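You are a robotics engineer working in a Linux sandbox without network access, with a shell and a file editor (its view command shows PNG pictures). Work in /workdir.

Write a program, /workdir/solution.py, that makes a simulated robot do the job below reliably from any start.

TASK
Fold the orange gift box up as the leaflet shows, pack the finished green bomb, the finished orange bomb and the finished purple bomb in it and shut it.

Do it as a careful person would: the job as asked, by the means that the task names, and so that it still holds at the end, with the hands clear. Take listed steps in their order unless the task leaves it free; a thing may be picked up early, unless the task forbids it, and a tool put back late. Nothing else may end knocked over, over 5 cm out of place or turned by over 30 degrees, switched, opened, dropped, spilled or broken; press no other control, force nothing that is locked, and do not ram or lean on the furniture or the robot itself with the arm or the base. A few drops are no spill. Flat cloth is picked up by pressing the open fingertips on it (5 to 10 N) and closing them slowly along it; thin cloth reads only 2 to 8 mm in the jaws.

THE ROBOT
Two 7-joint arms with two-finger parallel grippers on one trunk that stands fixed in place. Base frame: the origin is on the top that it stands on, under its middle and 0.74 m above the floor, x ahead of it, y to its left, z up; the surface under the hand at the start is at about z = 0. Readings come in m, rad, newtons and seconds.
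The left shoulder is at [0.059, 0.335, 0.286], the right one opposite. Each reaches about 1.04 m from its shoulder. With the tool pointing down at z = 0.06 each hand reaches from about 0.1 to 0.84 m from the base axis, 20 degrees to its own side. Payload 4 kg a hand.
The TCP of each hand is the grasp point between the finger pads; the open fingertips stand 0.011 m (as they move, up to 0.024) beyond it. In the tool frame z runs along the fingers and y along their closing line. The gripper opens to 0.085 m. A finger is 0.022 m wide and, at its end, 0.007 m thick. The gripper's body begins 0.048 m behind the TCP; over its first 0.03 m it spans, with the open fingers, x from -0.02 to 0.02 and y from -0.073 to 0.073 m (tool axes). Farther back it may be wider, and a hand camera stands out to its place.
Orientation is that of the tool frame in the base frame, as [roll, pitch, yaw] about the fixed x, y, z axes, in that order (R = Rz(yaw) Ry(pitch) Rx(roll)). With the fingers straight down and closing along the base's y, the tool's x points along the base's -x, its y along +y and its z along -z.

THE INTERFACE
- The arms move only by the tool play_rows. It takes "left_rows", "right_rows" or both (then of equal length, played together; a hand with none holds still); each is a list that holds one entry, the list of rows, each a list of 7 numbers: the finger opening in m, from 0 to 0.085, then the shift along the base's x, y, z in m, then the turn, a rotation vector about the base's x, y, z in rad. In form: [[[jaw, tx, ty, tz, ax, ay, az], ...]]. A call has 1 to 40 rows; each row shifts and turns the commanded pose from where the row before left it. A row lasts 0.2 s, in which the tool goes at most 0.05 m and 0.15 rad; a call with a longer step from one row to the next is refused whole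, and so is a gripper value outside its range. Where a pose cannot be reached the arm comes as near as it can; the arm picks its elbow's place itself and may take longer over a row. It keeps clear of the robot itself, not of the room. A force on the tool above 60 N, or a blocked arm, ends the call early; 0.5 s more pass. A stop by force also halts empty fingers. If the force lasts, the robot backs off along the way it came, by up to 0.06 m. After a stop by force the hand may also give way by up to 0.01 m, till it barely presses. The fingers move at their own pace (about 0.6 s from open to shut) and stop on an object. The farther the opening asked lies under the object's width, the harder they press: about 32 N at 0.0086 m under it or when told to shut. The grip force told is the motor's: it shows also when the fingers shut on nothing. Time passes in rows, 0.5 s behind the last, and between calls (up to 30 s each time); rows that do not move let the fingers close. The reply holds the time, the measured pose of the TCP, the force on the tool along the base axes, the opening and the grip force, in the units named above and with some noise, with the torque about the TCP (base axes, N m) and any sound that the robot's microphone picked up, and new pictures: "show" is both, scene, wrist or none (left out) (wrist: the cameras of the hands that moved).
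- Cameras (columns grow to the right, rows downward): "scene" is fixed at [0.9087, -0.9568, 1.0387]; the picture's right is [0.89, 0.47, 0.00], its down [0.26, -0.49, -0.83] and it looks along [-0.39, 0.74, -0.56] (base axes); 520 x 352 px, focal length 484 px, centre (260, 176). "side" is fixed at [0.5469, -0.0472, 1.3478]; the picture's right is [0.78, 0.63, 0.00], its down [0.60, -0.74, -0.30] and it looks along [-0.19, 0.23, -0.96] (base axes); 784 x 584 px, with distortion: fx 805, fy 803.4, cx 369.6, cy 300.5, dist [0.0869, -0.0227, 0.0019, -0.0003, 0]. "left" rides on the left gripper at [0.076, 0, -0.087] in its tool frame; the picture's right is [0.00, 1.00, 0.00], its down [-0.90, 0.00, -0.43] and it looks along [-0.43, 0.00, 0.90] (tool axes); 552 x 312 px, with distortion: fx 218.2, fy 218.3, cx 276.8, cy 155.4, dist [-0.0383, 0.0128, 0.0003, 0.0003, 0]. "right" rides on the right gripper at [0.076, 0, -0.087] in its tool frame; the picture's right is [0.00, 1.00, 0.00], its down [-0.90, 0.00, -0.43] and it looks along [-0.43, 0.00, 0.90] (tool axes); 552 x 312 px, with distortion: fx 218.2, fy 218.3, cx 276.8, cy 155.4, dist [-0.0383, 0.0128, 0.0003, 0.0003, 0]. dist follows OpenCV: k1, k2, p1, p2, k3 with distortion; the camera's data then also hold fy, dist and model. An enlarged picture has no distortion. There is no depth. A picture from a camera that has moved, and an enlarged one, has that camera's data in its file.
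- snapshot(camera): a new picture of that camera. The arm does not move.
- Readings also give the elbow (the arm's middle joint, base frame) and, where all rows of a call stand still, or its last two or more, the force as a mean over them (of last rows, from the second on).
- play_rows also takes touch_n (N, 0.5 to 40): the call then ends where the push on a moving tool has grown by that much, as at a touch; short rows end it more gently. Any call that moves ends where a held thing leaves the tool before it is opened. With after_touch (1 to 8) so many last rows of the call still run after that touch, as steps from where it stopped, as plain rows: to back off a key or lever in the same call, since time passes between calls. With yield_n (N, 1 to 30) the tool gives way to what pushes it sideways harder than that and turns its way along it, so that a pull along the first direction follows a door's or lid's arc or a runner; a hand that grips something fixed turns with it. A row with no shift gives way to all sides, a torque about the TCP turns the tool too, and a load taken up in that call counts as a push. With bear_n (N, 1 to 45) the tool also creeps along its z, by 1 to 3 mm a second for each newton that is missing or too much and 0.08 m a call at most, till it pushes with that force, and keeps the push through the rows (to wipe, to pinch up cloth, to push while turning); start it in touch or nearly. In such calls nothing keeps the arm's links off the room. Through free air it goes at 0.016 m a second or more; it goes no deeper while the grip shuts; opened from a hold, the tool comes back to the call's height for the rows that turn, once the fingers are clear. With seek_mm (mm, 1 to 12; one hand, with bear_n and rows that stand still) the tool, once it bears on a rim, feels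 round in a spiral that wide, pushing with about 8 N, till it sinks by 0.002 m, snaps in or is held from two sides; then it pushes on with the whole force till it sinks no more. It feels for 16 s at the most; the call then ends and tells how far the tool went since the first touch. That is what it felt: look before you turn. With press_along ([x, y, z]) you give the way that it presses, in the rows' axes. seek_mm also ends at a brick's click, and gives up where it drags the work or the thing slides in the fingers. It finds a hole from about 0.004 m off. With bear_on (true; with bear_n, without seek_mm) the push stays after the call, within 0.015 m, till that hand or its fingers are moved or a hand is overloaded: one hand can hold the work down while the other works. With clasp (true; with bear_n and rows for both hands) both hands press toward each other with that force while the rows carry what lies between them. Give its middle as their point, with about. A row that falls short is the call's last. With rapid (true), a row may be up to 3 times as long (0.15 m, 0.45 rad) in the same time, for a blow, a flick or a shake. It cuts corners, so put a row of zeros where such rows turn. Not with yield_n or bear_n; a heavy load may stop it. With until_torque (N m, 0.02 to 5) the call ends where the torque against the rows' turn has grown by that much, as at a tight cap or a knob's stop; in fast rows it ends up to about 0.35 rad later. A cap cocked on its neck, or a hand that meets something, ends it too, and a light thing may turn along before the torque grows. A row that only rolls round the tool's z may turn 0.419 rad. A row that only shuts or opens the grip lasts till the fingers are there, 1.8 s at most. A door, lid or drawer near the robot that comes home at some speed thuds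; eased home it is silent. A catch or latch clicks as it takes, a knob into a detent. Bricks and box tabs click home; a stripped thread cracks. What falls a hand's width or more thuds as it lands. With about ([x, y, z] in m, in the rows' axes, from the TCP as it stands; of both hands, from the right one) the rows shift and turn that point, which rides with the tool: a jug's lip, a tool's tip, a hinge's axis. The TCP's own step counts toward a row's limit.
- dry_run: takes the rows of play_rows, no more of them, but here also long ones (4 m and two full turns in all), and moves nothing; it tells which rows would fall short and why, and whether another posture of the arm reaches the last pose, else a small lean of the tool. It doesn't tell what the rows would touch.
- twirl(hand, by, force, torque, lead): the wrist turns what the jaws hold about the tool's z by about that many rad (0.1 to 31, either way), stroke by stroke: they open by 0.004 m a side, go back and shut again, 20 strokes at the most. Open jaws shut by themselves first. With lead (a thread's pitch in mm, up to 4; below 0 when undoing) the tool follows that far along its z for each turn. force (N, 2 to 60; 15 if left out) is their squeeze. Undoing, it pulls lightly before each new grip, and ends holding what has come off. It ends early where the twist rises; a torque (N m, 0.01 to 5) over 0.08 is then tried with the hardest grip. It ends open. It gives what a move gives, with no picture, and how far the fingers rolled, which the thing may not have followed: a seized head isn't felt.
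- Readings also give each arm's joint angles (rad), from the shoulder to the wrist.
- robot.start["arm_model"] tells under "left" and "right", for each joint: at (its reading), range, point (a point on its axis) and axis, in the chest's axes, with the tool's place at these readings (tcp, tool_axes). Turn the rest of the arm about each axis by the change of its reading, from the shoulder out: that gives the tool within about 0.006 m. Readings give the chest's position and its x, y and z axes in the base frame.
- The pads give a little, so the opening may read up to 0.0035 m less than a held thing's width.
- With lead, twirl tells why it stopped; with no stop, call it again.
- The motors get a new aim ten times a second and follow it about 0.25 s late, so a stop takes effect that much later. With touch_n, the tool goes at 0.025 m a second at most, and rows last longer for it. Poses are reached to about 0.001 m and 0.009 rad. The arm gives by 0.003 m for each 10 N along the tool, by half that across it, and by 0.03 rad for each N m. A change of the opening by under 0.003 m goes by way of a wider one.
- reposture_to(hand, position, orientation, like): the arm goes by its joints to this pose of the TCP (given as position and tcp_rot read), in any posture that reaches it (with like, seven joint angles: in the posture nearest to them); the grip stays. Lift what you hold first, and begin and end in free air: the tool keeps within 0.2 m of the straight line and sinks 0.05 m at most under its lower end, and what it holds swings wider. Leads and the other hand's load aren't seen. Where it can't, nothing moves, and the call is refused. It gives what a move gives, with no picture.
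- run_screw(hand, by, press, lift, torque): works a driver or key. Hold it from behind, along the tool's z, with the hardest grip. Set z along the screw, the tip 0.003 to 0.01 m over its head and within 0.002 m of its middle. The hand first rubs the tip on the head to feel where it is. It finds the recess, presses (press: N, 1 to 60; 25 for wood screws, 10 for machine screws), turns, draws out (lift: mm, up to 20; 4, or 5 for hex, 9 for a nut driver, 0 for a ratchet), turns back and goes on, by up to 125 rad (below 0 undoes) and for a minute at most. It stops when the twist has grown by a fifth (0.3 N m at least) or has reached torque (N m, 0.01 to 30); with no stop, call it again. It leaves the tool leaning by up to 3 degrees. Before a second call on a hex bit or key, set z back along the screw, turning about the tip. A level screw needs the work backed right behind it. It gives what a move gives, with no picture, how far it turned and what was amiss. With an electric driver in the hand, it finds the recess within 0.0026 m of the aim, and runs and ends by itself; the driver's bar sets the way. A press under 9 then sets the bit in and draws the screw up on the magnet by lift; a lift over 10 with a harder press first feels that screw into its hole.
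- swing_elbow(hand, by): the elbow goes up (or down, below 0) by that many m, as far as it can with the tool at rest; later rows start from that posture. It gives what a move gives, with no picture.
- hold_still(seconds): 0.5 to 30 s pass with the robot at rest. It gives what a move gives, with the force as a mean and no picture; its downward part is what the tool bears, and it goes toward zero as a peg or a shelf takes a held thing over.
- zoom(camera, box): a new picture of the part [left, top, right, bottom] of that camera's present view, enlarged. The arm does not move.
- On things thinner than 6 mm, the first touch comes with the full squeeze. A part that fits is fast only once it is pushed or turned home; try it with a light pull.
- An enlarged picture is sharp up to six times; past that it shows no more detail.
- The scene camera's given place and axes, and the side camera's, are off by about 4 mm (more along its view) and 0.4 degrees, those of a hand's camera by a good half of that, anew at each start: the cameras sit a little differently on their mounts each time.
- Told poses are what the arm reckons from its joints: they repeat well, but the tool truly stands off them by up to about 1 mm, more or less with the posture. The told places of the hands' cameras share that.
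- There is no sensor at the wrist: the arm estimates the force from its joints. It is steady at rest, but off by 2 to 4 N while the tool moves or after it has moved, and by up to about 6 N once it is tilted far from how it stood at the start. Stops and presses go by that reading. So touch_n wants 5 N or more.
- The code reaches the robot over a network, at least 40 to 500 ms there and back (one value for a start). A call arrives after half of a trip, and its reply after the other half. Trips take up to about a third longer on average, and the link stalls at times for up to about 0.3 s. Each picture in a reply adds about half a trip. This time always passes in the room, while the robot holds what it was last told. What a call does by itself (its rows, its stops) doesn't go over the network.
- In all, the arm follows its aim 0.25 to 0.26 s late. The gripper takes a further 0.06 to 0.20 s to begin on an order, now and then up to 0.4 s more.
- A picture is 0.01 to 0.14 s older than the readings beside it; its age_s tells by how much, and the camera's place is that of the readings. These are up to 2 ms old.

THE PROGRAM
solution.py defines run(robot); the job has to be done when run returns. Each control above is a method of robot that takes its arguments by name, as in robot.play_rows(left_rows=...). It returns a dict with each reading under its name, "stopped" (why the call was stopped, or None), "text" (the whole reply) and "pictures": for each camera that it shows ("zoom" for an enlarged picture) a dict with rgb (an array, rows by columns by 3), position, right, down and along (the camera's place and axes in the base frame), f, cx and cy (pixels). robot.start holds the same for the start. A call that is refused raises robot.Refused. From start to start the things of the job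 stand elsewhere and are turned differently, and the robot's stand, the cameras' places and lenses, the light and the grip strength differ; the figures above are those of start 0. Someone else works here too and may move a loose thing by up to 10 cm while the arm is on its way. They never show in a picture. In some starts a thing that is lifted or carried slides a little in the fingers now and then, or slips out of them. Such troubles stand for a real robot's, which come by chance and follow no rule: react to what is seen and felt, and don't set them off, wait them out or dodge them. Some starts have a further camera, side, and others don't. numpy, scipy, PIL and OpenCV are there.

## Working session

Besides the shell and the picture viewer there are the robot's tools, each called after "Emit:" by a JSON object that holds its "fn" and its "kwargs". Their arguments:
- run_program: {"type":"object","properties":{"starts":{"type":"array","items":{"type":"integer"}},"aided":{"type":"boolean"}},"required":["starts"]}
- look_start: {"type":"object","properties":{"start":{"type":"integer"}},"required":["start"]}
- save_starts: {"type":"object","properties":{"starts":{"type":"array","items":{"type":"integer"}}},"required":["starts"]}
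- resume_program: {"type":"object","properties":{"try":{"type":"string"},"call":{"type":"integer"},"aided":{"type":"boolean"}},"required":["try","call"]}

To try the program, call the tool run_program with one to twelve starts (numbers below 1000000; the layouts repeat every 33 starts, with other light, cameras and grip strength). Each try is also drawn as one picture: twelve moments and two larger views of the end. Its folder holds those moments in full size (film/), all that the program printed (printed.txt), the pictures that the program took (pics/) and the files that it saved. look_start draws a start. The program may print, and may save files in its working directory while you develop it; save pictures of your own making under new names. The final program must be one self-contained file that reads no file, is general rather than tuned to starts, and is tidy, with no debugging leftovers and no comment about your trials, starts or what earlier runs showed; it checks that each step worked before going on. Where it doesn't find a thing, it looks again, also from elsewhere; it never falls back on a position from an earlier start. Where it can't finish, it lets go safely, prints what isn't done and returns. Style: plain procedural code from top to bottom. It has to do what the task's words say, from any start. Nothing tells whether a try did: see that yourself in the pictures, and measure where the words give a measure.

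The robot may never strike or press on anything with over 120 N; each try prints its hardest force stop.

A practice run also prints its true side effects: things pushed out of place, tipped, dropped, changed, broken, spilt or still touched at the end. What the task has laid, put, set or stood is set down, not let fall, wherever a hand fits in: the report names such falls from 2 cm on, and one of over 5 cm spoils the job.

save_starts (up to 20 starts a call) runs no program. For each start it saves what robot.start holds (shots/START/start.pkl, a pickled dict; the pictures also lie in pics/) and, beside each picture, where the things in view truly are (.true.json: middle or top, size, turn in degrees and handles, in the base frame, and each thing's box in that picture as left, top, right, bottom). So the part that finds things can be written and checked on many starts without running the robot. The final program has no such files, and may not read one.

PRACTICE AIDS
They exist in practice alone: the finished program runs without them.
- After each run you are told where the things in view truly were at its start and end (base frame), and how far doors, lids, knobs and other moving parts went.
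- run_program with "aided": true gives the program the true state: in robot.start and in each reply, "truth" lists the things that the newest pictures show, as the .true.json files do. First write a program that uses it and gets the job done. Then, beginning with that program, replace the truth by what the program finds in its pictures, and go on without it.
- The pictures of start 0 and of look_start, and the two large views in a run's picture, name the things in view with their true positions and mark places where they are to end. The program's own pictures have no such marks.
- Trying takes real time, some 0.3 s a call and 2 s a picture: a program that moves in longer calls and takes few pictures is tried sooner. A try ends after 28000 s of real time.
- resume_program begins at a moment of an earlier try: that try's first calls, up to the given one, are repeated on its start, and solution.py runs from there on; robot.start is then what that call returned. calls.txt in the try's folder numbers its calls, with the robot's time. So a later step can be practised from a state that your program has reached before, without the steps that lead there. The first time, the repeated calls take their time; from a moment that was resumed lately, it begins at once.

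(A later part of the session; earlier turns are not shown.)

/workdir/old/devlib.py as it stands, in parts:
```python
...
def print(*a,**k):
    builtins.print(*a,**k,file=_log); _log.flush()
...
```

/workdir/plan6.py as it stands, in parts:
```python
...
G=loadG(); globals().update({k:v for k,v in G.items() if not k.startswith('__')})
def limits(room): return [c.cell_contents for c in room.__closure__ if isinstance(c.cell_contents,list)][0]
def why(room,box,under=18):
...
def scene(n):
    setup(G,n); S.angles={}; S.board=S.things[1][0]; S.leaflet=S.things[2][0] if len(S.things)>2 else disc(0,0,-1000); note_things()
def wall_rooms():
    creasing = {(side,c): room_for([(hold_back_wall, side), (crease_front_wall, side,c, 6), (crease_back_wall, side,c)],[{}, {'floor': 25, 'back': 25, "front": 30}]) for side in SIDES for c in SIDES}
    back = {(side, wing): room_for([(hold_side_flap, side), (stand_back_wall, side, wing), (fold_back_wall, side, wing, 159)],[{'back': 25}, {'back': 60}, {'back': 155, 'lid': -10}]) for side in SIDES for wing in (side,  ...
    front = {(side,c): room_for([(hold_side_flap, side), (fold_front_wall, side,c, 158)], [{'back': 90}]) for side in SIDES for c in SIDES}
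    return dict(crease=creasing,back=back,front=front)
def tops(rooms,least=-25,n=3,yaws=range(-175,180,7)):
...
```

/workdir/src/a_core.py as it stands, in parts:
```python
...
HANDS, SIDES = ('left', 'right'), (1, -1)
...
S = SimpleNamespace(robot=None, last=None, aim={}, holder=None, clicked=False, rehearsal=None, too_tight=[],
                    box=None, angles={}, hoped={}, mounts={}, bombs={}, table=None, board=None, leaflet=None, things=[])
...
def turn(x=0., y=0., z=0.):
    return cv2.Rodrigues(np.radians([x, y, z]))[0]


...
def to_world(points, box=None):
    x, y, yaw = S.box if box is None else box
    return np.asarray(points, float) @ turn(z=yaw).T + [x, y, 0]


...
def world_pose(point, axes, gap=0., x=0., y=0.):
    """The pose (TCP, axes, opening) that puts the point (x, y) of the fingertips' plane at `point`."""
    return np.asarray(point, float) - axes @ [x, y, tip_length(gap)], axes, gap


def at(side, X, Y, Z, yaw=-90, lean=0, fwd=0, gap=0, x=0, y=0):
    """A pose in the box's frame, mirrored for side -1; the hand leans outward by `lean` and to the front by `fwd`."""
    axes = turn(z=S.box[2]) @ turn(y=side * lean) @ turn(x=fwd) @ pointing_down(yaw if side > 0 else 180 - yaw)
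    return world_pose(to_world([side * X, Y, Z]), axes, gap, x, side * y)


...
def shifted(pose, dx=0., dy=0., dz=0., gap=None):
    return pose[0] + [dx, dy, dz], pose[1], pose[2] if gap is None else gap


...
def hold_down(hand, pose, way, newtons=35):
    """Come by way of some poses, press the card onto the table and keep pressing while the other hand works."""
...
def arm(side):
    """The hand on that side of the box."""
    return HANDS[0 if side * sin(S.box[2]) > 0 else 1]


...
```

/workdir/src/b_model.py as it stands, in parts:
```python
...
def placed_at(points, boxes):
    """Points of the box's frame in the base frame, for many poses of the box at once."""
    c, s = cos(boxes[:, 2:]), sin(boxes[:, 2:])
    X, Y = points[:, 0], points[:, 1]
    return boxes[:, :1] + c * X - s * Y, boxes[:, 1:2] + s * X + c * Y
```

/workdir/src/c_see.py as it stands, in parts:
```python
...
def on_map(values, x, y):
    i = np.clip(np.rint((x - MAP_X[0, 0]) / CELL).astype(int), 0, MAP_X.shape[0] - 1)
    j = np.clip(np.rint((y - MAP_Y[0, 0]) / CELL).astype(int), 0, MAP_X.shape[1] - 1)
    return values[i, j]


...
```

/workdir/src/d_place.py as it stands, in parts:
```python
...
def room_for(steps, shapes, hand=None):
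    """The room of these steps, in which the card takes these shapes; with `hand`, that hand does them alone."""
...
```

```bash
cd /workdir && cat > plan9.py <<'E'
from plan6 import *
import sys
def uv(u,v,yaw): return np.array([(u+v)/2**.5,(v-u)/2**.5,yaw]).round()
for n in (14,25,29,28):
    scene(n); R=wall_rooms(); B=S.bombs; print('layout',n,S.box.round(),'bombs uv',[(round((p[0]-p[1])/2**.5),round((p[0]+p[1])/2**.5)) for p in B.values()])
    for b in (uv(340,90,45),uv(335,120,35),uv(335,110,58)):
      if n in(14,25):
       for kk in R:
        for k,r in R[kk].items():
          if kk=='back' or r(b[None])[0]>-30: print(' ',b,kk,k,why(r,b,10))
    for k in R['back']:
        print(' back',k); tops({'back':{k:R['back'][k]}},n=1,least=-60,yaws=range(0,100,5))
E
python3 plan9.py
```

```text
layout 14 [ 204. -101.   58.] bombs uv [(136, 419), (226, 412), (315, 404)]
  [ 304. -177.   45.] crease (-1, 1) table4 card1@(249 -11 1)>B
  [ 304. -177.   45.] crease (-1, -1) table4 card1@(249 -11 1)>B
  [ 304. -177.   45.] back (1, 1) table-9 card1@(249 -11 1)>B arm-5@(54 67 74) l L375 arm-172@(-188 0 28) r L78 ball-44@(-294 25 255)>A
  [ 304. -177.   45.] back (1, -1) table-9 card1@(249 -11 1)>B arm-38@(-119 229 214) l L523 arm-172@(-188 0 28) r L78 ball-44@(-294 25 255)>A
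  [ 304. -177.   45.] back (-1, -1) table-11 card1@(249 -11 1)>B ball-28@(302 -0 83)>b arm-63@(-54 20 52) r L187
  [ 304. -177.   45.] back (-1, 1) table-11 card1@(249 -11 1)>B ball-28@(302 -0 83)>b arm-46@(114 59 162) r L484 arms-30@(188 -0 28)
  [ 304. -177.   45.] front (-1, 1) table-11 card1@(249 -11 1)>B ball-28@(302 -0 83)>b
  [ 304. -177.   45.] front (-1, -1) table-11 card1@(249 -11 1)>B ball-28@(302 -0 83)>b
  [ 322. -152.   35.] crease (-1, 1) table-11 card-23@(249 34 1)>B
  [ 322. -152.   35.] crease (-1, -1) table-11 card-23@(249 34 1)>B
  [ 322. -152.   35.] back (1, 1) table-11 card-23@(249 34 1)>B arm-227@(-188 0 28) r L23 ball-101@(-319 0 308)>A
  [ 322. -152.   35.] back (1, -1) table-11 card-23@(249 34 1)>B arm-19@(-119 229 214) l L457 ball-7@(-124 259 92)>T arm-227@(-188 0 28) r L23 ball-101@(-319 0 308)>A
  [ 322. -152.   35.] back (-1, -1) table-33 card-23@(249 34 1)>B arm-22@(-114 12 153) r L228 ball-7@(-124 259 92)>T
  [ 322. -152.   35.] back (-1, 1) table-33 card-23@(249 34 1)>B arm-45@(114 12 153) r L514 arms-86@(188 -0 28)
  [ 315. -159.   58.] crease (-1, 1) table-14 card-14@(238 -46 1)>B
  [ 315. -159.   58.] crease (-1, -1) table-14 card-14@(238 -46 1)>B
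  [ 315. -159.   58.] back (1, 1) table-42 card-14@(238 -46 1)>B arm-20@(54 67 74) l L358 arm-117@(-188 0 28) r L133
  [ 315. -159.   58.] back (1, -1) table-42 card-14@(238 -46 1)>B arm-31@(-114 233 40) l L512 ball8@(-168 145 440)>A arm-117@(-188 0 28) r L133
  [ 315. -159.   58.] back (-1, -1) table-14 card-14@(238 -46 1)>B ball-13@(302 -0 83)>b arm-94@(-114 217 38) r L156 ball8@(-168 145 440)>A
  [ 315. -159.   58.] back (-1, 1) table-14 card-14@(238 -46 1)>B ball-13@(302 -0 83)>b arm-44@(114 135 141) r L476
  [ 315. -159.   58.] front (-1, 1) table-14 card-14@(238 -46 1)>B ball-13@(302 -0 83)>b
  [ 315. -159.   58.] front (-1, -1) table-14 card-14@(238 -46 1)>B ball-13@(302 -0 83)>b
 back (1, 1)
   [ 287. -110.    0.] m-15 back(1, 1) table9 ball-15@(124 275 93)>b arm-12@(-188 0 28) r L240 ball16@(-211 42 77)>f arms-10@(54 32 63)
 back (1, -1)
   [ 293. -112.    0.] m-16 back(1, -1) table1 arm-15@(-188 0 28) r L235 arms-16@(-119 229 214)
 back (-1, -1)
   [269. -69.   7.] m-3 back(-1, -1) table-1 card1@(215 47 1)>B arm-3@(-119 229 214) r L522 ball11@(-168 103 458)>T arms-3@(188 -0 28)
 back (-1, 1)
   [200.   4.   0.] m-10 back(-1, 1) card-10@(-140 -1 26)>f ball3@(302 -0 83)>b ball7@(111 217 23)>B arms-10@(188 -0 28)
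layout 25 [168. -54.  68.] bombs uv [(231, 354), (156, 403), (79, 451)]
  [ 304. -177.   45.] crease (-1, 1) table-1 card7@(-249 15 18)>A
  [ 304. -177.   45.] crease (-1, -1) table-1 card7@(-249 15 18)>A
  [ 304. -177.   45.] back (1, 1) table-14 arm-5@(54 67 74) l L375 arm-172@(-188 0 28) r L78 ball-44@(-294 25 255)>A
  [ 304. -177.   45.] back (1, -1) table-14 arm-38@(-119 229 214) l L523 arm-172@(-188 0 28) r L78 ball-44@(-294 25 255)>A
  [ 304. -177.   45.] back (-1, -1) table-16 arm-63@(-54 20 52) r L187
  [ 304. -177.   45.] back (-1, 1) table-16 arm-46@(114 59 162) r L484 arms-30@(188 -0 28)
  [ 304. -177.   45.] front (-1, 1) table-16
  [ 304. -177.   45.] front (-1, -1) table-16
  [ 322. -152.   35.] crease (-1, 1) table-16 card-1@(151 159 1)>B
  [ 322. -152.   35.] crease (-1, -1) table-16 card-1@(151 159 1)>B
  [ 322. -152.   35.] back (1, 1) table-16 arm-227@(-188 0 28) r L23 ball-101@(-319 0 308)>A
  [ 322. -152.   35.] back (1, -1) table-16 arm-19@(-119 229 214) l L457 ball-7@(-124 259 92)>T arm-227@(-188 0 28) r L23 ball-101@(-319 0 308)>A
  [ 322. -152.   35.] back (-1, -1) table-39 arm-22@(-114 12 153) r L228 ball-7@(-124 259 92)>T
  [ 322. -152.   35.] back (-1, 1) table-39 arm-45@(114 12 153) r L514 arms-86@(188 -0 28)
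  [ 315. -159.   58.] back (1, 1) table-48 card-38@(249 34 1)>B arm-20@(54 67 74) l L358 arm-117@(-188 0 28) r L133
  [ 315. -159.   58.] back (1, -1) table-48 card-38@(249 34 1)>B arm-31@(-114 233 40) l L512 ball8@(-168 145 440)>A arm-117@(-188 0 28) r L133
  [ 315. -159.   58.] back (-1, -1) table-19 card-38@(249 34 1)>B ball-4@(211 42 77)>b arm-94@(-114 217 38) r L156 ball8@(-168 145 440)>A
  [ 315. -159.   58.] back (-1, 1) table-19 card-38@(249 34 1)>B ball-4@(211 42 77)>b arm-44@(114 135 141) r L476
 back (1, 1)
   [488.  17.  33.] m-17 back(1, 1) table-14 card-17@(0 51 1)>B arm13@(54 67 74) l L442 ball-5@(68 222 74)>b arm-13@(-188 0 28) r L237
 back (1, -1)
   [371. -47.  -2.] m-17 back(1, -1) table-16 card-14@(39 113 30)>b arm-17@(-188 0 28) l L367 ball-16@(-319 0 308)>T arms-12@(-119 229 214)
 back (-1, -1)
   [269. -58.   8.] m-6 back(-1, -1) table1 card-6@(151 149 47)>b arm-6@(-119 229 214) r L529 ball13@(-168 103 458)>T arms-2@(188 -0 28)
 back (-1, 1)
   [200.  -5.  -2.] m-13 back(-1, 1) card-13@(193 48 1)>B ball3@(211 42 77)>b arm-12@(54 26 58) l L355 ball-11@(124 275 93)>b arms-8@(188 -0 28)
layout 29 [ 231. -112.   67.] bombs uv [(23, 433), (113, 424), (202, 416)]
 back (1, 1)
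   [530.  43.  42.] m-5 back(1, 1) table-1 card-5@(12 202 72)>b ball-0@(58 161 79)>b arm-4@(-185 0 86) r L297
 back (1, -1)
   [518.  31.  42.] m-4 back(1, -1) table-1 card-4@(37 202 72)>b arm2@(-54 67 74) l L365 arm-3@(-181 0 144) r L305
 back (-1, -1)
   [356. -89.  38.] m1 back(-1, -1) table1 card3@(151 86 17)>B arm10@(-119 229 214) r L392 ball3@(-170 231 488)>T
 back (-1, 1)
   [140. -42.  -2.] m-12 back(-1, 1) card-12@(-104 20 16)>f arm-8@(54 44 69) l L308 arms-11@(188 -0 28)
layout 28 [ 175. -195.   59.] bombs uv [(5, 436), (95, 443), (185, 450)]
 back (1, 1)
   [527.  62.  32.] m-2 back(1, 1) table-1 card-2@(-37 202 72)>b arm5@(54 67 74) l L474 ball2@(58 161 79)>b arm-1@(-185 0 86) r L311
 back (1, -1)
   [512.  45.  45.] m1 back(1, -1) table4 card1@(39 113 30)>b arm6@(-54 67 74) l L357 arm2@(-181 0 144) r L310
 back (-1, -1)
   [374. -64.  42.] m14 back(-1, -1) table15 card15@(151 86 17)>B arm15@(-114 217 38) r L323 ball14@(-168 233 344)>T
 back (-1, 1)
   [212.  -8.   0.] m-10 back(-1, 1) card-8@(-151 16 17)>f ball-10@(124 259 92)>b arms-10@(188 -0 28)
```

```bash
cd /workdir && cat > plan10.py <<'E'
from plan6 import *
import sys
def hold2(side,X,yaw,lean,spin):
    pl,ax,g=at(-side,X,0,0,yaw=yaw,lean=lean,gap=72)
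    ax=turn(z=-side*-spin)@ax
    pose=world_pose(to_world([-side*X,0,0]),ax,72)
    hold_down(arm(-side),pose,[shifted(pose,dz=130)],42)
def mk(yaw,lean):
    def bw(side,X,Y,Z,back=0): return at(side,X,Y,Z,yaw,lean,-back,y=-7 if yaw==180 else 7)
    return bw
def com_room(boxes): return on_map(S.table,*placed_at(np.array([[0,48,0.]]),boxes))[:,0]-40
def ex(room):
    l=limits(room); l.insert(0,(lambda b,a:com_room(b),np.zeros((1,3)))); return room
for n in map(int,sys.argv[1:]):
    scene(n); R=wall_rooms(); print('layout',n,S.box.round())
    back={}
    for H in ((175,0,25,0),(215,180,25,0),(215,0,8,0),(205,0,30,45),(205,0,30,-45)):
      for yaw,lean in ((180,10),(0,10)):
        G['behind_wall']=mk(yaw,lean)
        for side in SIDES:
          for wing in SIDES:
            back[H,yaw,side,wing]=ex(room_for([(hold2,side,*H),(stand_back_wall,side,wing),(fold_back_wall,side,wing,159)],[{'floor':25,'back':25,'front':22},{'back':25},{'back':60},{'back':155,'lid':-10}]))
    tops({'crease':R['crease'],'back':back},n=7,least=-5,yaws=range(-175,180,8))
E
(python3 plan10.py 14 28 > m2a.txt 2>&1) & python3 plan10.py 25 30 > m2b.txt 2>&1; wait; cat m2a.txt m2b.txt
```

```text
layout 14 [ 204. -101.   58.]
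   [ 269. -165.   57.] m18 crease(-1, 1)  | back((205, 0, 30, -45), 0, -1, 1) 
   [ 251. -134.  -97.] m23 crease(-1, -1)  | back((175, 0, 25, 0), 180, 1, -1) 
   [ 239. -128. -151.] m16 crease(1, 1) ball17@(82 -140 88)>f | back((215, 180, 25, 0), 0, 1, -1) table18 ball16@(-273 0 124)>b
   [326. -61. 155.] m4 crease(1, 1) table4 card4@(-140 -109 1)>B | back((215, 0, 8, 0), 0, -1, -1) table4 card4@(-140 -109 1)>B arm8@(219 -0 31) l L286 ball5@(227 42 84)>f
   [290. 375.  31.] m-2 crease(-1, 1) arm2@(-40 -17 155) r L718 ball6@(-40 -125 40)>b arms7@(-10 100 35) | back((205, 0, 30, 45), 0, 1, 1) arm-2@(-213 -8 85) r L443 ball5@(-259 5 190)>A
layout 28 [ 175. -195.   59.]
   [ 263.  -69. -153.] m30 crease(1, 1)  | back((215, 180, 25, 0), 0, 1, -1) 
   [ 263. -101.  -81.] m24 crease(-1, 1)  | back((205, 0, 30, -45), 180, 1, 1) 
   [ 278. -142.   59.] m26 crease(-1, 1)  | back((215, 180, 25, 0), 0, -1, 1) 
   [365. -14. 169.] m15 crease(1, 1) table15 | back((215, 0, 8, 0), 0, -1, -1) table15 ball16@(294 25 170)>T
   [368. -62.  45.] m6 crease(-1, 1) card6@(157 181 1)>B | back((175, 0, 25, 0), 180, -1, -1) card6@(157 181 1)>B arm8@(-114 217 38) r L310 ball7@(-124 259 92)>f
layout 25 [168. -54.  68.]
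   [ 245. -134.  -97.] m19 crease(-1, -1)  | back((175, 0, 25, 0), 180, 1, -1) 
   [ 233. -137. -153.] m16 crease(1, 1) table18 ball16@(82 -140 88)>f | back((175, 0, 25, 0), 0, 1, -1) table18
   [ 254. -201.   51.] m9 crease(-1, 1) table9 card11@(-249 15 18)>A arm10@(-40 -139 18) r L286 | back((215, 180, 25, 0), 0, -1, 1) table9 card11@(-249 15 18)>A ball16@(273 -0 124)>b
layout 30 [141.  80. -81.]
   [278. 146. 121.] m23 crease(1, -1)  | back((205, 0, 30, -45), 0, 1, -1) 
   [317. 359.  41.] m9 crease(-1, 1) card9@(116 -117 1)>L arm9@(-40 -17 155) r L711 | back((215, 0, 8, 0), 0, 1, 1) card9@(-157 169 56)>A
   [ 491. -372.  -63.] m7 crease(1, 1) card7@(-140 -109 1)>B arm8@(18 100 121) l L712 | back((205, 0, 30, 45), 180, 1, -1) card7@(-140 -109 1)>B ball7@(-152 229 257)>L
   [272. 373. -47.] m5 crease(1, 1) card11@(249 34 1)>L arm5@(40 -17 155) r L715 | back((205, 0, 30, 45), 180, -1, -1) card6@(-90 -133 115)>A ball6@(265 -0 74)>L arm17@(-114 12 153) l L267
```

```bash
cd /workdir; ls; wc -l src/*.py watch.py; cat mk.sh
```

```text
__pycache__
aided.py
col.py
draw1.py
e7.py
e8.py
e9.py
feas.py
fitpush.py
l1.py
l2.py
l3.py
last.sh
lay.py
lg.py
lg.sh
loc.py
log.txt
m.png
m2a.txt
m2b.txt
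maps.py
mk.sh
mock.py
mock2.py
mont.py
o1.txt
o2.txt
old
pics
plan0.py
plan1.py
plan10.py
plan2.py
plan3.py
plan4.py
plan5.py
plan6.py
plan7.py
plan8.py
plan9.py
rec.py
recs.py
res.py
runs
shots
show_true.py
sim.py
solution.py
src
start0
t1.py
t2.py
t3.py
t4.py
t5.py
t6.py
t7.py
t8.py
t9.py
tab.py
tables.json
top.log
true_poses.json
v
vis.py
vt.py
vt1.py
vt2.py
vt3.py
vt4.py
vt5.py
vt6.py
watch.py
world.py
x1.py
x2.py
x3.py
  283 src/a_core.py
   74 src/b_model.py
   26 src/c_see.py
  275 src/c_track.py
  148 src/c_view.py
  232 src/d_fold.py
  371 src/d_place.py
   42 src/dev.py
  146 src/e_pack.py
   67 src/f_shut.py
  245 src/g_main.py
   32 watch.py
 1941 total
#!/bin/bash
# development build: sources + dev helpers + experiment
cat src/[a-y]_*.py src/dev.py "$@" > solution.py; python3 -m py_compile solution.py
```

```bash
cd /workdir; cat src/a_core.py src/b_model.py
```

```text
import re
from functools import partial
from types import SimpleNamespace

import cv2
import numpy as np
from scipy import ndimage, optimize
from scipy.spatial.transform import Rotation

HANDS, SIDES = ('left', 'right'), (1, -1)
SHOULDER = {'left': np.array([60., 330., 286.]), 'right': np.array([60., -330., 286.])}
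UPPER_ARM, FOREARM, WRIST_BACK = 421., 314., 309.5
BOMB_RADIUS, BOARD_HEIGHT = 25.5, 12.
CRUISE = 300.  # the TCP's height at which a hand and its load pass over the open lid

# The robot, its latest readings, the hands' commanded poses and what is known of the scene.
S = SimpleNamespace(robot=None, last=None, aim={}, holder=None, clicked=False, rehearsal=None, too_tight=[],
                    box=None, angles={}, hoped={}, mounts={}, bombs={}, table=None, board=None, leaflet=None, things=[])


class Failed(Exception):
    """A step could not be done."""


# ---------------------------------------------------------------- geometry (mm and degrees)

def sin(a):
    return np.sin(np.radians(a))


def cos(a):
    return np.cos(np.radians(a))


def angle_of(x, y):
    return np.degrees(np.arctan2(y, x))


def wrap(a):
    return (a + 180) % 360 - 180


def turn(x=0., y=0., z=0.):
    return cv2.Rodrigues(np.radians([x, y, z]))[0]


def pointing_down(yaw):
    return np.array([[cos(yaw), sin(yaw), 0], [sin(yaw), -cos(yaw), 0], [0, 0, -1.]])


def to_world(points, box=None):
    x, y, yaw = S.box if box is None else box
    return np.asarray(points, float) @ turn(z=yaw).T + [x, y, 0]


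def to_box(points, box=None):
    x, y, yaw = S.box if box is None else box
    return (np.asarray(points, float) - [x, y, 0]) @ turn(z=yaw)


def angle(crease):
    return S.angles.get(crease, 0)


def tip_length(gap):
    """How far the fingertips stand beyond the TCP."""
    return 24 - np.sqrt(57 ** 2 - 5 ** 2) + np.sqrt(57 ** 2 - (gap / 2 - 5) ** 2)


def world_pose(point, axes, gap=0., x=0., y=0.):
    """The pose (TCP, axes, opening) that puts the point (x, y) of the fingertips' plane at `point`."""
    return np.asarray(point, float) - axes @ [x, y, tip_length(gap)], axes, gap


def at(side, X, Y, Z, yaw=-90, lean=0, fwd=0, gap=0, x=0, y=0):
    """A pose in the box's frame, mirrored for side -1; the hand leans outward by `lean` and to the front by `fwd`."""
    axes = turn(z=S.box[2]) @ turn(y=side * lean) @ turn(x=fwd) @ pointing_down(yaw if side > 0 else 180 - yaw)
    return world_pose(to_world([side * X, Y, Z]), axes, gap, x, side * y)


def ready(side):
    """Where a hand waits and has the box in view: as nearly abreast of it as there is room for."""
    def swung(by):
        place, axes, gap = at(side, 200, -50, 230, yaw=-20, lean=20, gap=85)
        return to_world(turn(z=-side * by) @ to_box(place)), turn(z=-side * by) @ axes, gap

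    if S.rehearsal is not None:
        return ()
    return max(map(swung, (0, 12, -12, 24, 36, -24, 48, 60, -40, 72, -56, 84)),
               key=lambda pose: min(hand_room(arm(side), *pose[:2], S.things + ROBOT_PARTS), pose[0][0] - 150, 10))


def backed(pose, distance):
    """The pose drawn back along the fingers."""
    return pose[0] - distance * pose[1][:, 2], pose[1], pose[2]


def shifted(pose, dx=0., dy=0., dz=0., gap=None):
    return pose[0] + [dx, dy, dz], pose[1], pose[2] if gap is None else gap


def high(pose):
    return shifted(pose, dz=max(CRUISE - pose[0][2], 0))


# ---------------------------------------------------------------- motion

def call(control, **arguments):
    try:
        S.last = control(**arguments)
    except S.robot.Refused as why:
        raise Failed(str(why)) from None
    S.clicked |= 'click' in S.last['text']
    dbg_note(S.last)


def measured(hand):
    axes = Rotation.from_euler('xyz', S.last[hand + '_tcp_rot']).as_matrix()
    return 1000 * np.array(S.last[hand + '_position']), axes, 1000 * S.last[hand + '_finger_gap']


def tip(hand):
    """Where the fingertips' middle is, in the box's frame."""
    place, axes, gap = measured(hand)
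    return to_box(place + axes[:, 2] * tip_length(gap))


def force(hand):
    return np.array(S.last[hand + '_contact_force']) @ turn(z=S.box[2])


def sync(hand):
    place, axes, gap = measured(hand)
    S.aim[hand] = place, axes, S.aim[hand][2] if hand in S.aim else min(max(gap, 0), 85)


def split(hand, pose):
    """A pose's tilt (a rotation vector) and yaw, the yaw unwound as the wrist has to hold it."""
    place, axes, _ = pose
    yaw = angle_of(axes[0, 0] - axes[1, 1], axes[1, 0] + axes[0, 1])
    reach = place - WRIST_BACK * axes[:, 2] - SHOULDER[hand]
    outward = angle_of(reach[0], reach[1])
    tilt = Rotation.from_matrix(axes @ pointing_down(yaw).T).as_rotvec(degrees=True)
    return tilt, outward + wrap(yaw - outward)


def rows_for(keys, step):
    """Rows that take the hands through keys: dicts of hand -> pose, with 'rows' for a least number of rows."""
    hands = [hand for hand in HANDS if any(hand in key for key in keys)]
    rows, owners = {hand: [] for hand in hands}, []
    now = {hand: S.aim[hand] for hand in hands}
    for index, key in enumerate(keys):
        count, ends = key.get('rows', 1), {}
        for hand in hands:
            a, b = now[hand], key.get(hand, now[hand])
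            (tilt_a, yaw_a), (tilt_b, yaw_b) = split(hand, a), split(hand, b)
            ends[hand] = a, b, tilt_a, tilt_b, yaw_a, yaw_b
            swing = np.linalg.norm(tilt_b - tilt_a) + abs(yaw_b - yaw_a)
            count = max(count, int(np.ceil(max(np.linalg.norm(b[0] - a[0]) / key.get('step', step), swing / 8) - 1e-6)))
        for hand in hands:
            a, b, tilt_a, tilt_b, yaw_a, yaw_b = ends[hand]
            before = a[1]
            for t in np.arange(1, count + 1) / count:
                axes = turn(*(tilt_a + t * (tilt_b - tilt_a))) @ pointing_down(yaw_a + t * (yaw_b - yaw_a))
                gap = np.clip(a[2] + t * (b[2] - a[2]), 0, 85)
                spin = Rotation.from_matrix(axes @ before.T).as_rotvec()
                rows[hand].append([float(v) for v in (gap / 1000, *(b[0] - a[0]) / count / 1000, *spin)])
                before = axes
            now[hand] = b
        owners += [index] * count
    return rows, now, owners


def play(keys, step=40, carrying=False, roughly=False, **options):
    """Move through the keys. Returns whether a touch (or the loss of what is carried) ended the move; fails on other stops."""
    if S.rehearsal is not None:
        S.rehearsal += keys
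        return False
    rows, ends, owners = rows_for(keys, step)
    for first in range(0, len(owners), 40):
        call(S.robot.play_rows, **{hand + '_rows': [rows[hand][first:first + 40]] for hand in rows}, **options)
        why = S.last['stopped'] or ('a pose is out of reach' if 'short by' in S.last['text'] else None)
        if not why:
            continue
        dbg_stop(why)
        for hand in rows:
            sync(hand)
        if roughly and not S.last['stopped']:
            return False
        if 'held thing' in why and not carrying:
            row = re.search(r'row (\d+)', why)
            done = owners[min(first + (int(row.group(1)) - 1 if row else 0), len(owners) - 1)]
            goals = {hand: pose for key in keys[:done + 1] for hand, pose in key.items() if hand in HANDS}
            return play([{**keys[done], **goals}] + keys[done + 1:], step, False, roughly, **options)
        if 'held thing' in why or 'changed by' in why:
            return True
        raise Failed(why)
    S.aim.update(ends)
    return False


def move(hand, poses, **options):
    """Move one hand through poses; a pair (pose, n) takes n rows at least."""
    return play([{hand: p[0], 'rows': p[1]} if len(p) == 2 else {hand: p} for p in poses], **options)


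def travel(goals):
    """Bring hands to their poses, over the top of all that stands on the table and in a bow round the trunk."""
    def midway(hand):
        a, b = high(S.aim[hand]), high(goals[hand])
        (tilt_a, yaw_a), (tilt_b, yaw_b), (x, y, z) = split(hand, a), split(hand, b), (a[0] + b[0]) / 2
        return np.array([max(x, 300 - 0.3 * abs(y)), y, z]), turn(*(tilt_a + tilt_b) / 2) @ pointing_down((yaw_a + yaw_b) / 2), b[2]

    if S.rehearsal is not None:
        return
    far = [hand for hand in goals if np.linalg.norm((goals[hand][0] - S.aim[hand][0])[:2]) > 50]
    if far:
        play([{hand: high(S.aim[hand]) for hand in far}, {hand: midway(hand) for hand in far}, {hand: high(goals[hand]) for hand in far}], roughly=True)
    if any(not np.allclose(a, b, atol=0.01) for hand in goals for a, b in zip(goals[hand], S.aim[hand])):
        play([goals])


def wait(seconds):
    if S.rehearsal is None:
        call(S.robot.hold_still, seconds=seconds)


def touch(hand, pose, newtons=6):
    """Creep toward the pose until something is felt; tells whether it was."""
    return move(hand, [pose], step=2, touch_n=newtons)


def hold_down(hand, pose, way, newtons=35):
    """Come by way of some poses, press the card onto the table and keep pressing while the other hand works."""
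    move(hand, way + [backed(pose, 16)])
    if S.rehearsal is not None:
        S.rehearsal += [{'pressed': pose[0] + pose[1] @ [0, y * pose[2] / 2, 24]} for y in (1, -1)]
        return
    if not touch(hand, backed(pose, -12)):
        raise Failed('the card was not felt under the hand')
    still = [[S.aim[hand][2] / 1000] + [0.] * 6] * 6
    call(S.robot.play_rows, **{hand + '_rows': [still]}, bear_n=newtons, bear_on=True, press_along=[0, 0, -1])
    sync(hand)
    S.holder = hand, way
    dbg('hold', hand)


def let_go():
    """Take the pressing hand off the card and back the way it came."""
    if S.holder:
        (hand, way), S.holder = S.holder, None
        move(hand, [(shifted(S.aim[hand], dz=20), 3)])
        sync(hand)
        move(hand, way[::-1] + [ready(1 if hand == arm(1) else -1)])


def begin(robot):
    S.robot, S.last, S.aim = robot, robot.start, {}
    for hand in HANDS:
        sync(hand)


def arm(side):
    """The hand on that side of the box."""
    return HANDS[0 if side * sin(S.box[2]) > 0 else 1]


def other(hand):
    return HANDS[hand == 'left']


def go_home():
    """Bring each hand in front of its shoulder, with the elbow up and the wrist in the middle of its range."""
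    for hand in sorted(HANDS, key=lambda hand: abs(measured(hand)[0][1] - SHOULDER[hand][1])):
        for x, y, z in ((0.38, 1, 0.32), (0.38, 1.4, 0.38), (0.45, 0.8, 0.42)):
            try:
                call(S.robot.reposture_to, hand=hand, position=[x, y * SHOULDER[hand][1] / 1000, z], orientation=[np.pi, 0., 0.],
                     like=[0., 0.1, 0., 1.65, 0., 1.4, 0.])
                break
            except Failed as why:
                dbg_log('home refused', hand, why)
                continue
        sync(hand)


# ---------------------------------------------------------------- the box's shape

HALF_CARD = 1.25


def make_panels():
    """The blank's panels: name -> (parent, a point on the crease, the crease's axis, outline), as the blank lies flat.

    The floor's own angle is its tilt off the table, which it has while the creased back wall lies flat."""
    def both(points):
        return points + [(-x, y) for x, y in points[::-1]]

    panels = {
        'floor': (None, (0, 51), (-1, 0), both([(107, -51), (107, 51)])),
        'front': ('floor', (0, -51), (-1, 0), both([(104, -119.4), (104, -51)])),
        'back': ('floor', (0, 51), (1, 0), both([(104, 51), (104, 119.2)])),
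        'lid': ('back', (0, 119.2), (1, 0), both([(98.5, 119.2), (98.5, 218.1)])),
        'tuck': ('lid', (0, 218.1), (1, 0), both([(93, 218.1), (93, 260), (87.2, 275.8), (72, 282.4)]))}
    ear = [(104, 54), (151.3, 54), (151.3, 101), (129, 116.6), (104, 116.6)]
    wing = [(96.3, 124), (104, 124.5), (126.5, 132.5), (145, 148.5), (157.3, 169), (157.3, 193), (99, 214), (96.3, 214)]
    for side in (1, -1):
        for name, parent, crease, outline in (
                (('ear', side, 1), 'back', 104, ear),
                (('ear', side, -1), 'front', 104, [(x, -y) for x, y in ear]),
                (('wing', side), 'lid', 96.3, wing),
                (('outer', side), 'floor', 107, [(107, -52), (175.5, -52), (175.5, 52), (107, 52)]),
                (('top', side), ('outer', side), 175.5, [(175.5, -49), (181.4, -49), (181.4, 49), (175.5, 49)]),
                (('inner', side), ('top', side), 181.4, [(181.4, -48.4), (248.8, -45.4), (248.8, 45.4), (181.4, 48.4)])):
            panels[name] = parent, (side * crease, 0), (0, -side), [(side * x, y) for x, y in outline]
    return panels


PANELS = make_panels()


def frames(angles):
    """Each panel's axes and shift from the flat blank to the box's frame, with the creases at these angles."""
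    placed = {None: (np.eye(3), np.array([0, 0, HALF_CARD]))}
    for name, (parent, point, axis, _) in PANELS.items():
        axes, shift = placed[parent]
        if angles.get(name):
            bend, point = turn(*np.multiply(axis, angles[name])), np.array([*point, 0.])
            axes, shift = axes @ bend, shift + axes @ (point - bend @ point)
        placed[name] = axes, shift
    return np.array([placed[name][0] for name in PANELS]), np.array([placed[name][1] for name in PANELS])


def folded(angles):
    """Each panel's outline in the box's frame."""
    return {name: np.array(PANELS[name][3]) @ axes[:, :2].T + shift for name, axes, shift in zip(PANELS, *frames(angles))}


def hangs_on(panel, crease):
    return panel is not None and (panel == crease or hangs_on(PANELS[panel][0], crease))


def along_outline(outline, spacing):
    """Points along a closed outline, and the direction of the edge at each."""
    points, directions = [], []
    for a, b in zip(outline, np.roll(outline, -1, 0)):
        length = np.linalg.norm(b - a)
        count = max(round(length / spacing), 1)
        points.append(a + (np.arange(count)[:, None] + 0.5) / count * (b - a))
        directions.append(np.tile((b - a) / length, (count, 1)))
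    return np.concatenate(points), np.concatenate(directions)


def placed_at(points, boxes):
    """Points of the box's frame in the base frame, for many poses of the box at once."""
    c, s = cos(boxes[:, 2:]), sin(boxes[:, 2:])
    X, Y = points[:, 0], points[:, 1]
    return boxes[:, :1] + c * X - s * Y, boxes[:, 1:2] + s * X + c * Y
```

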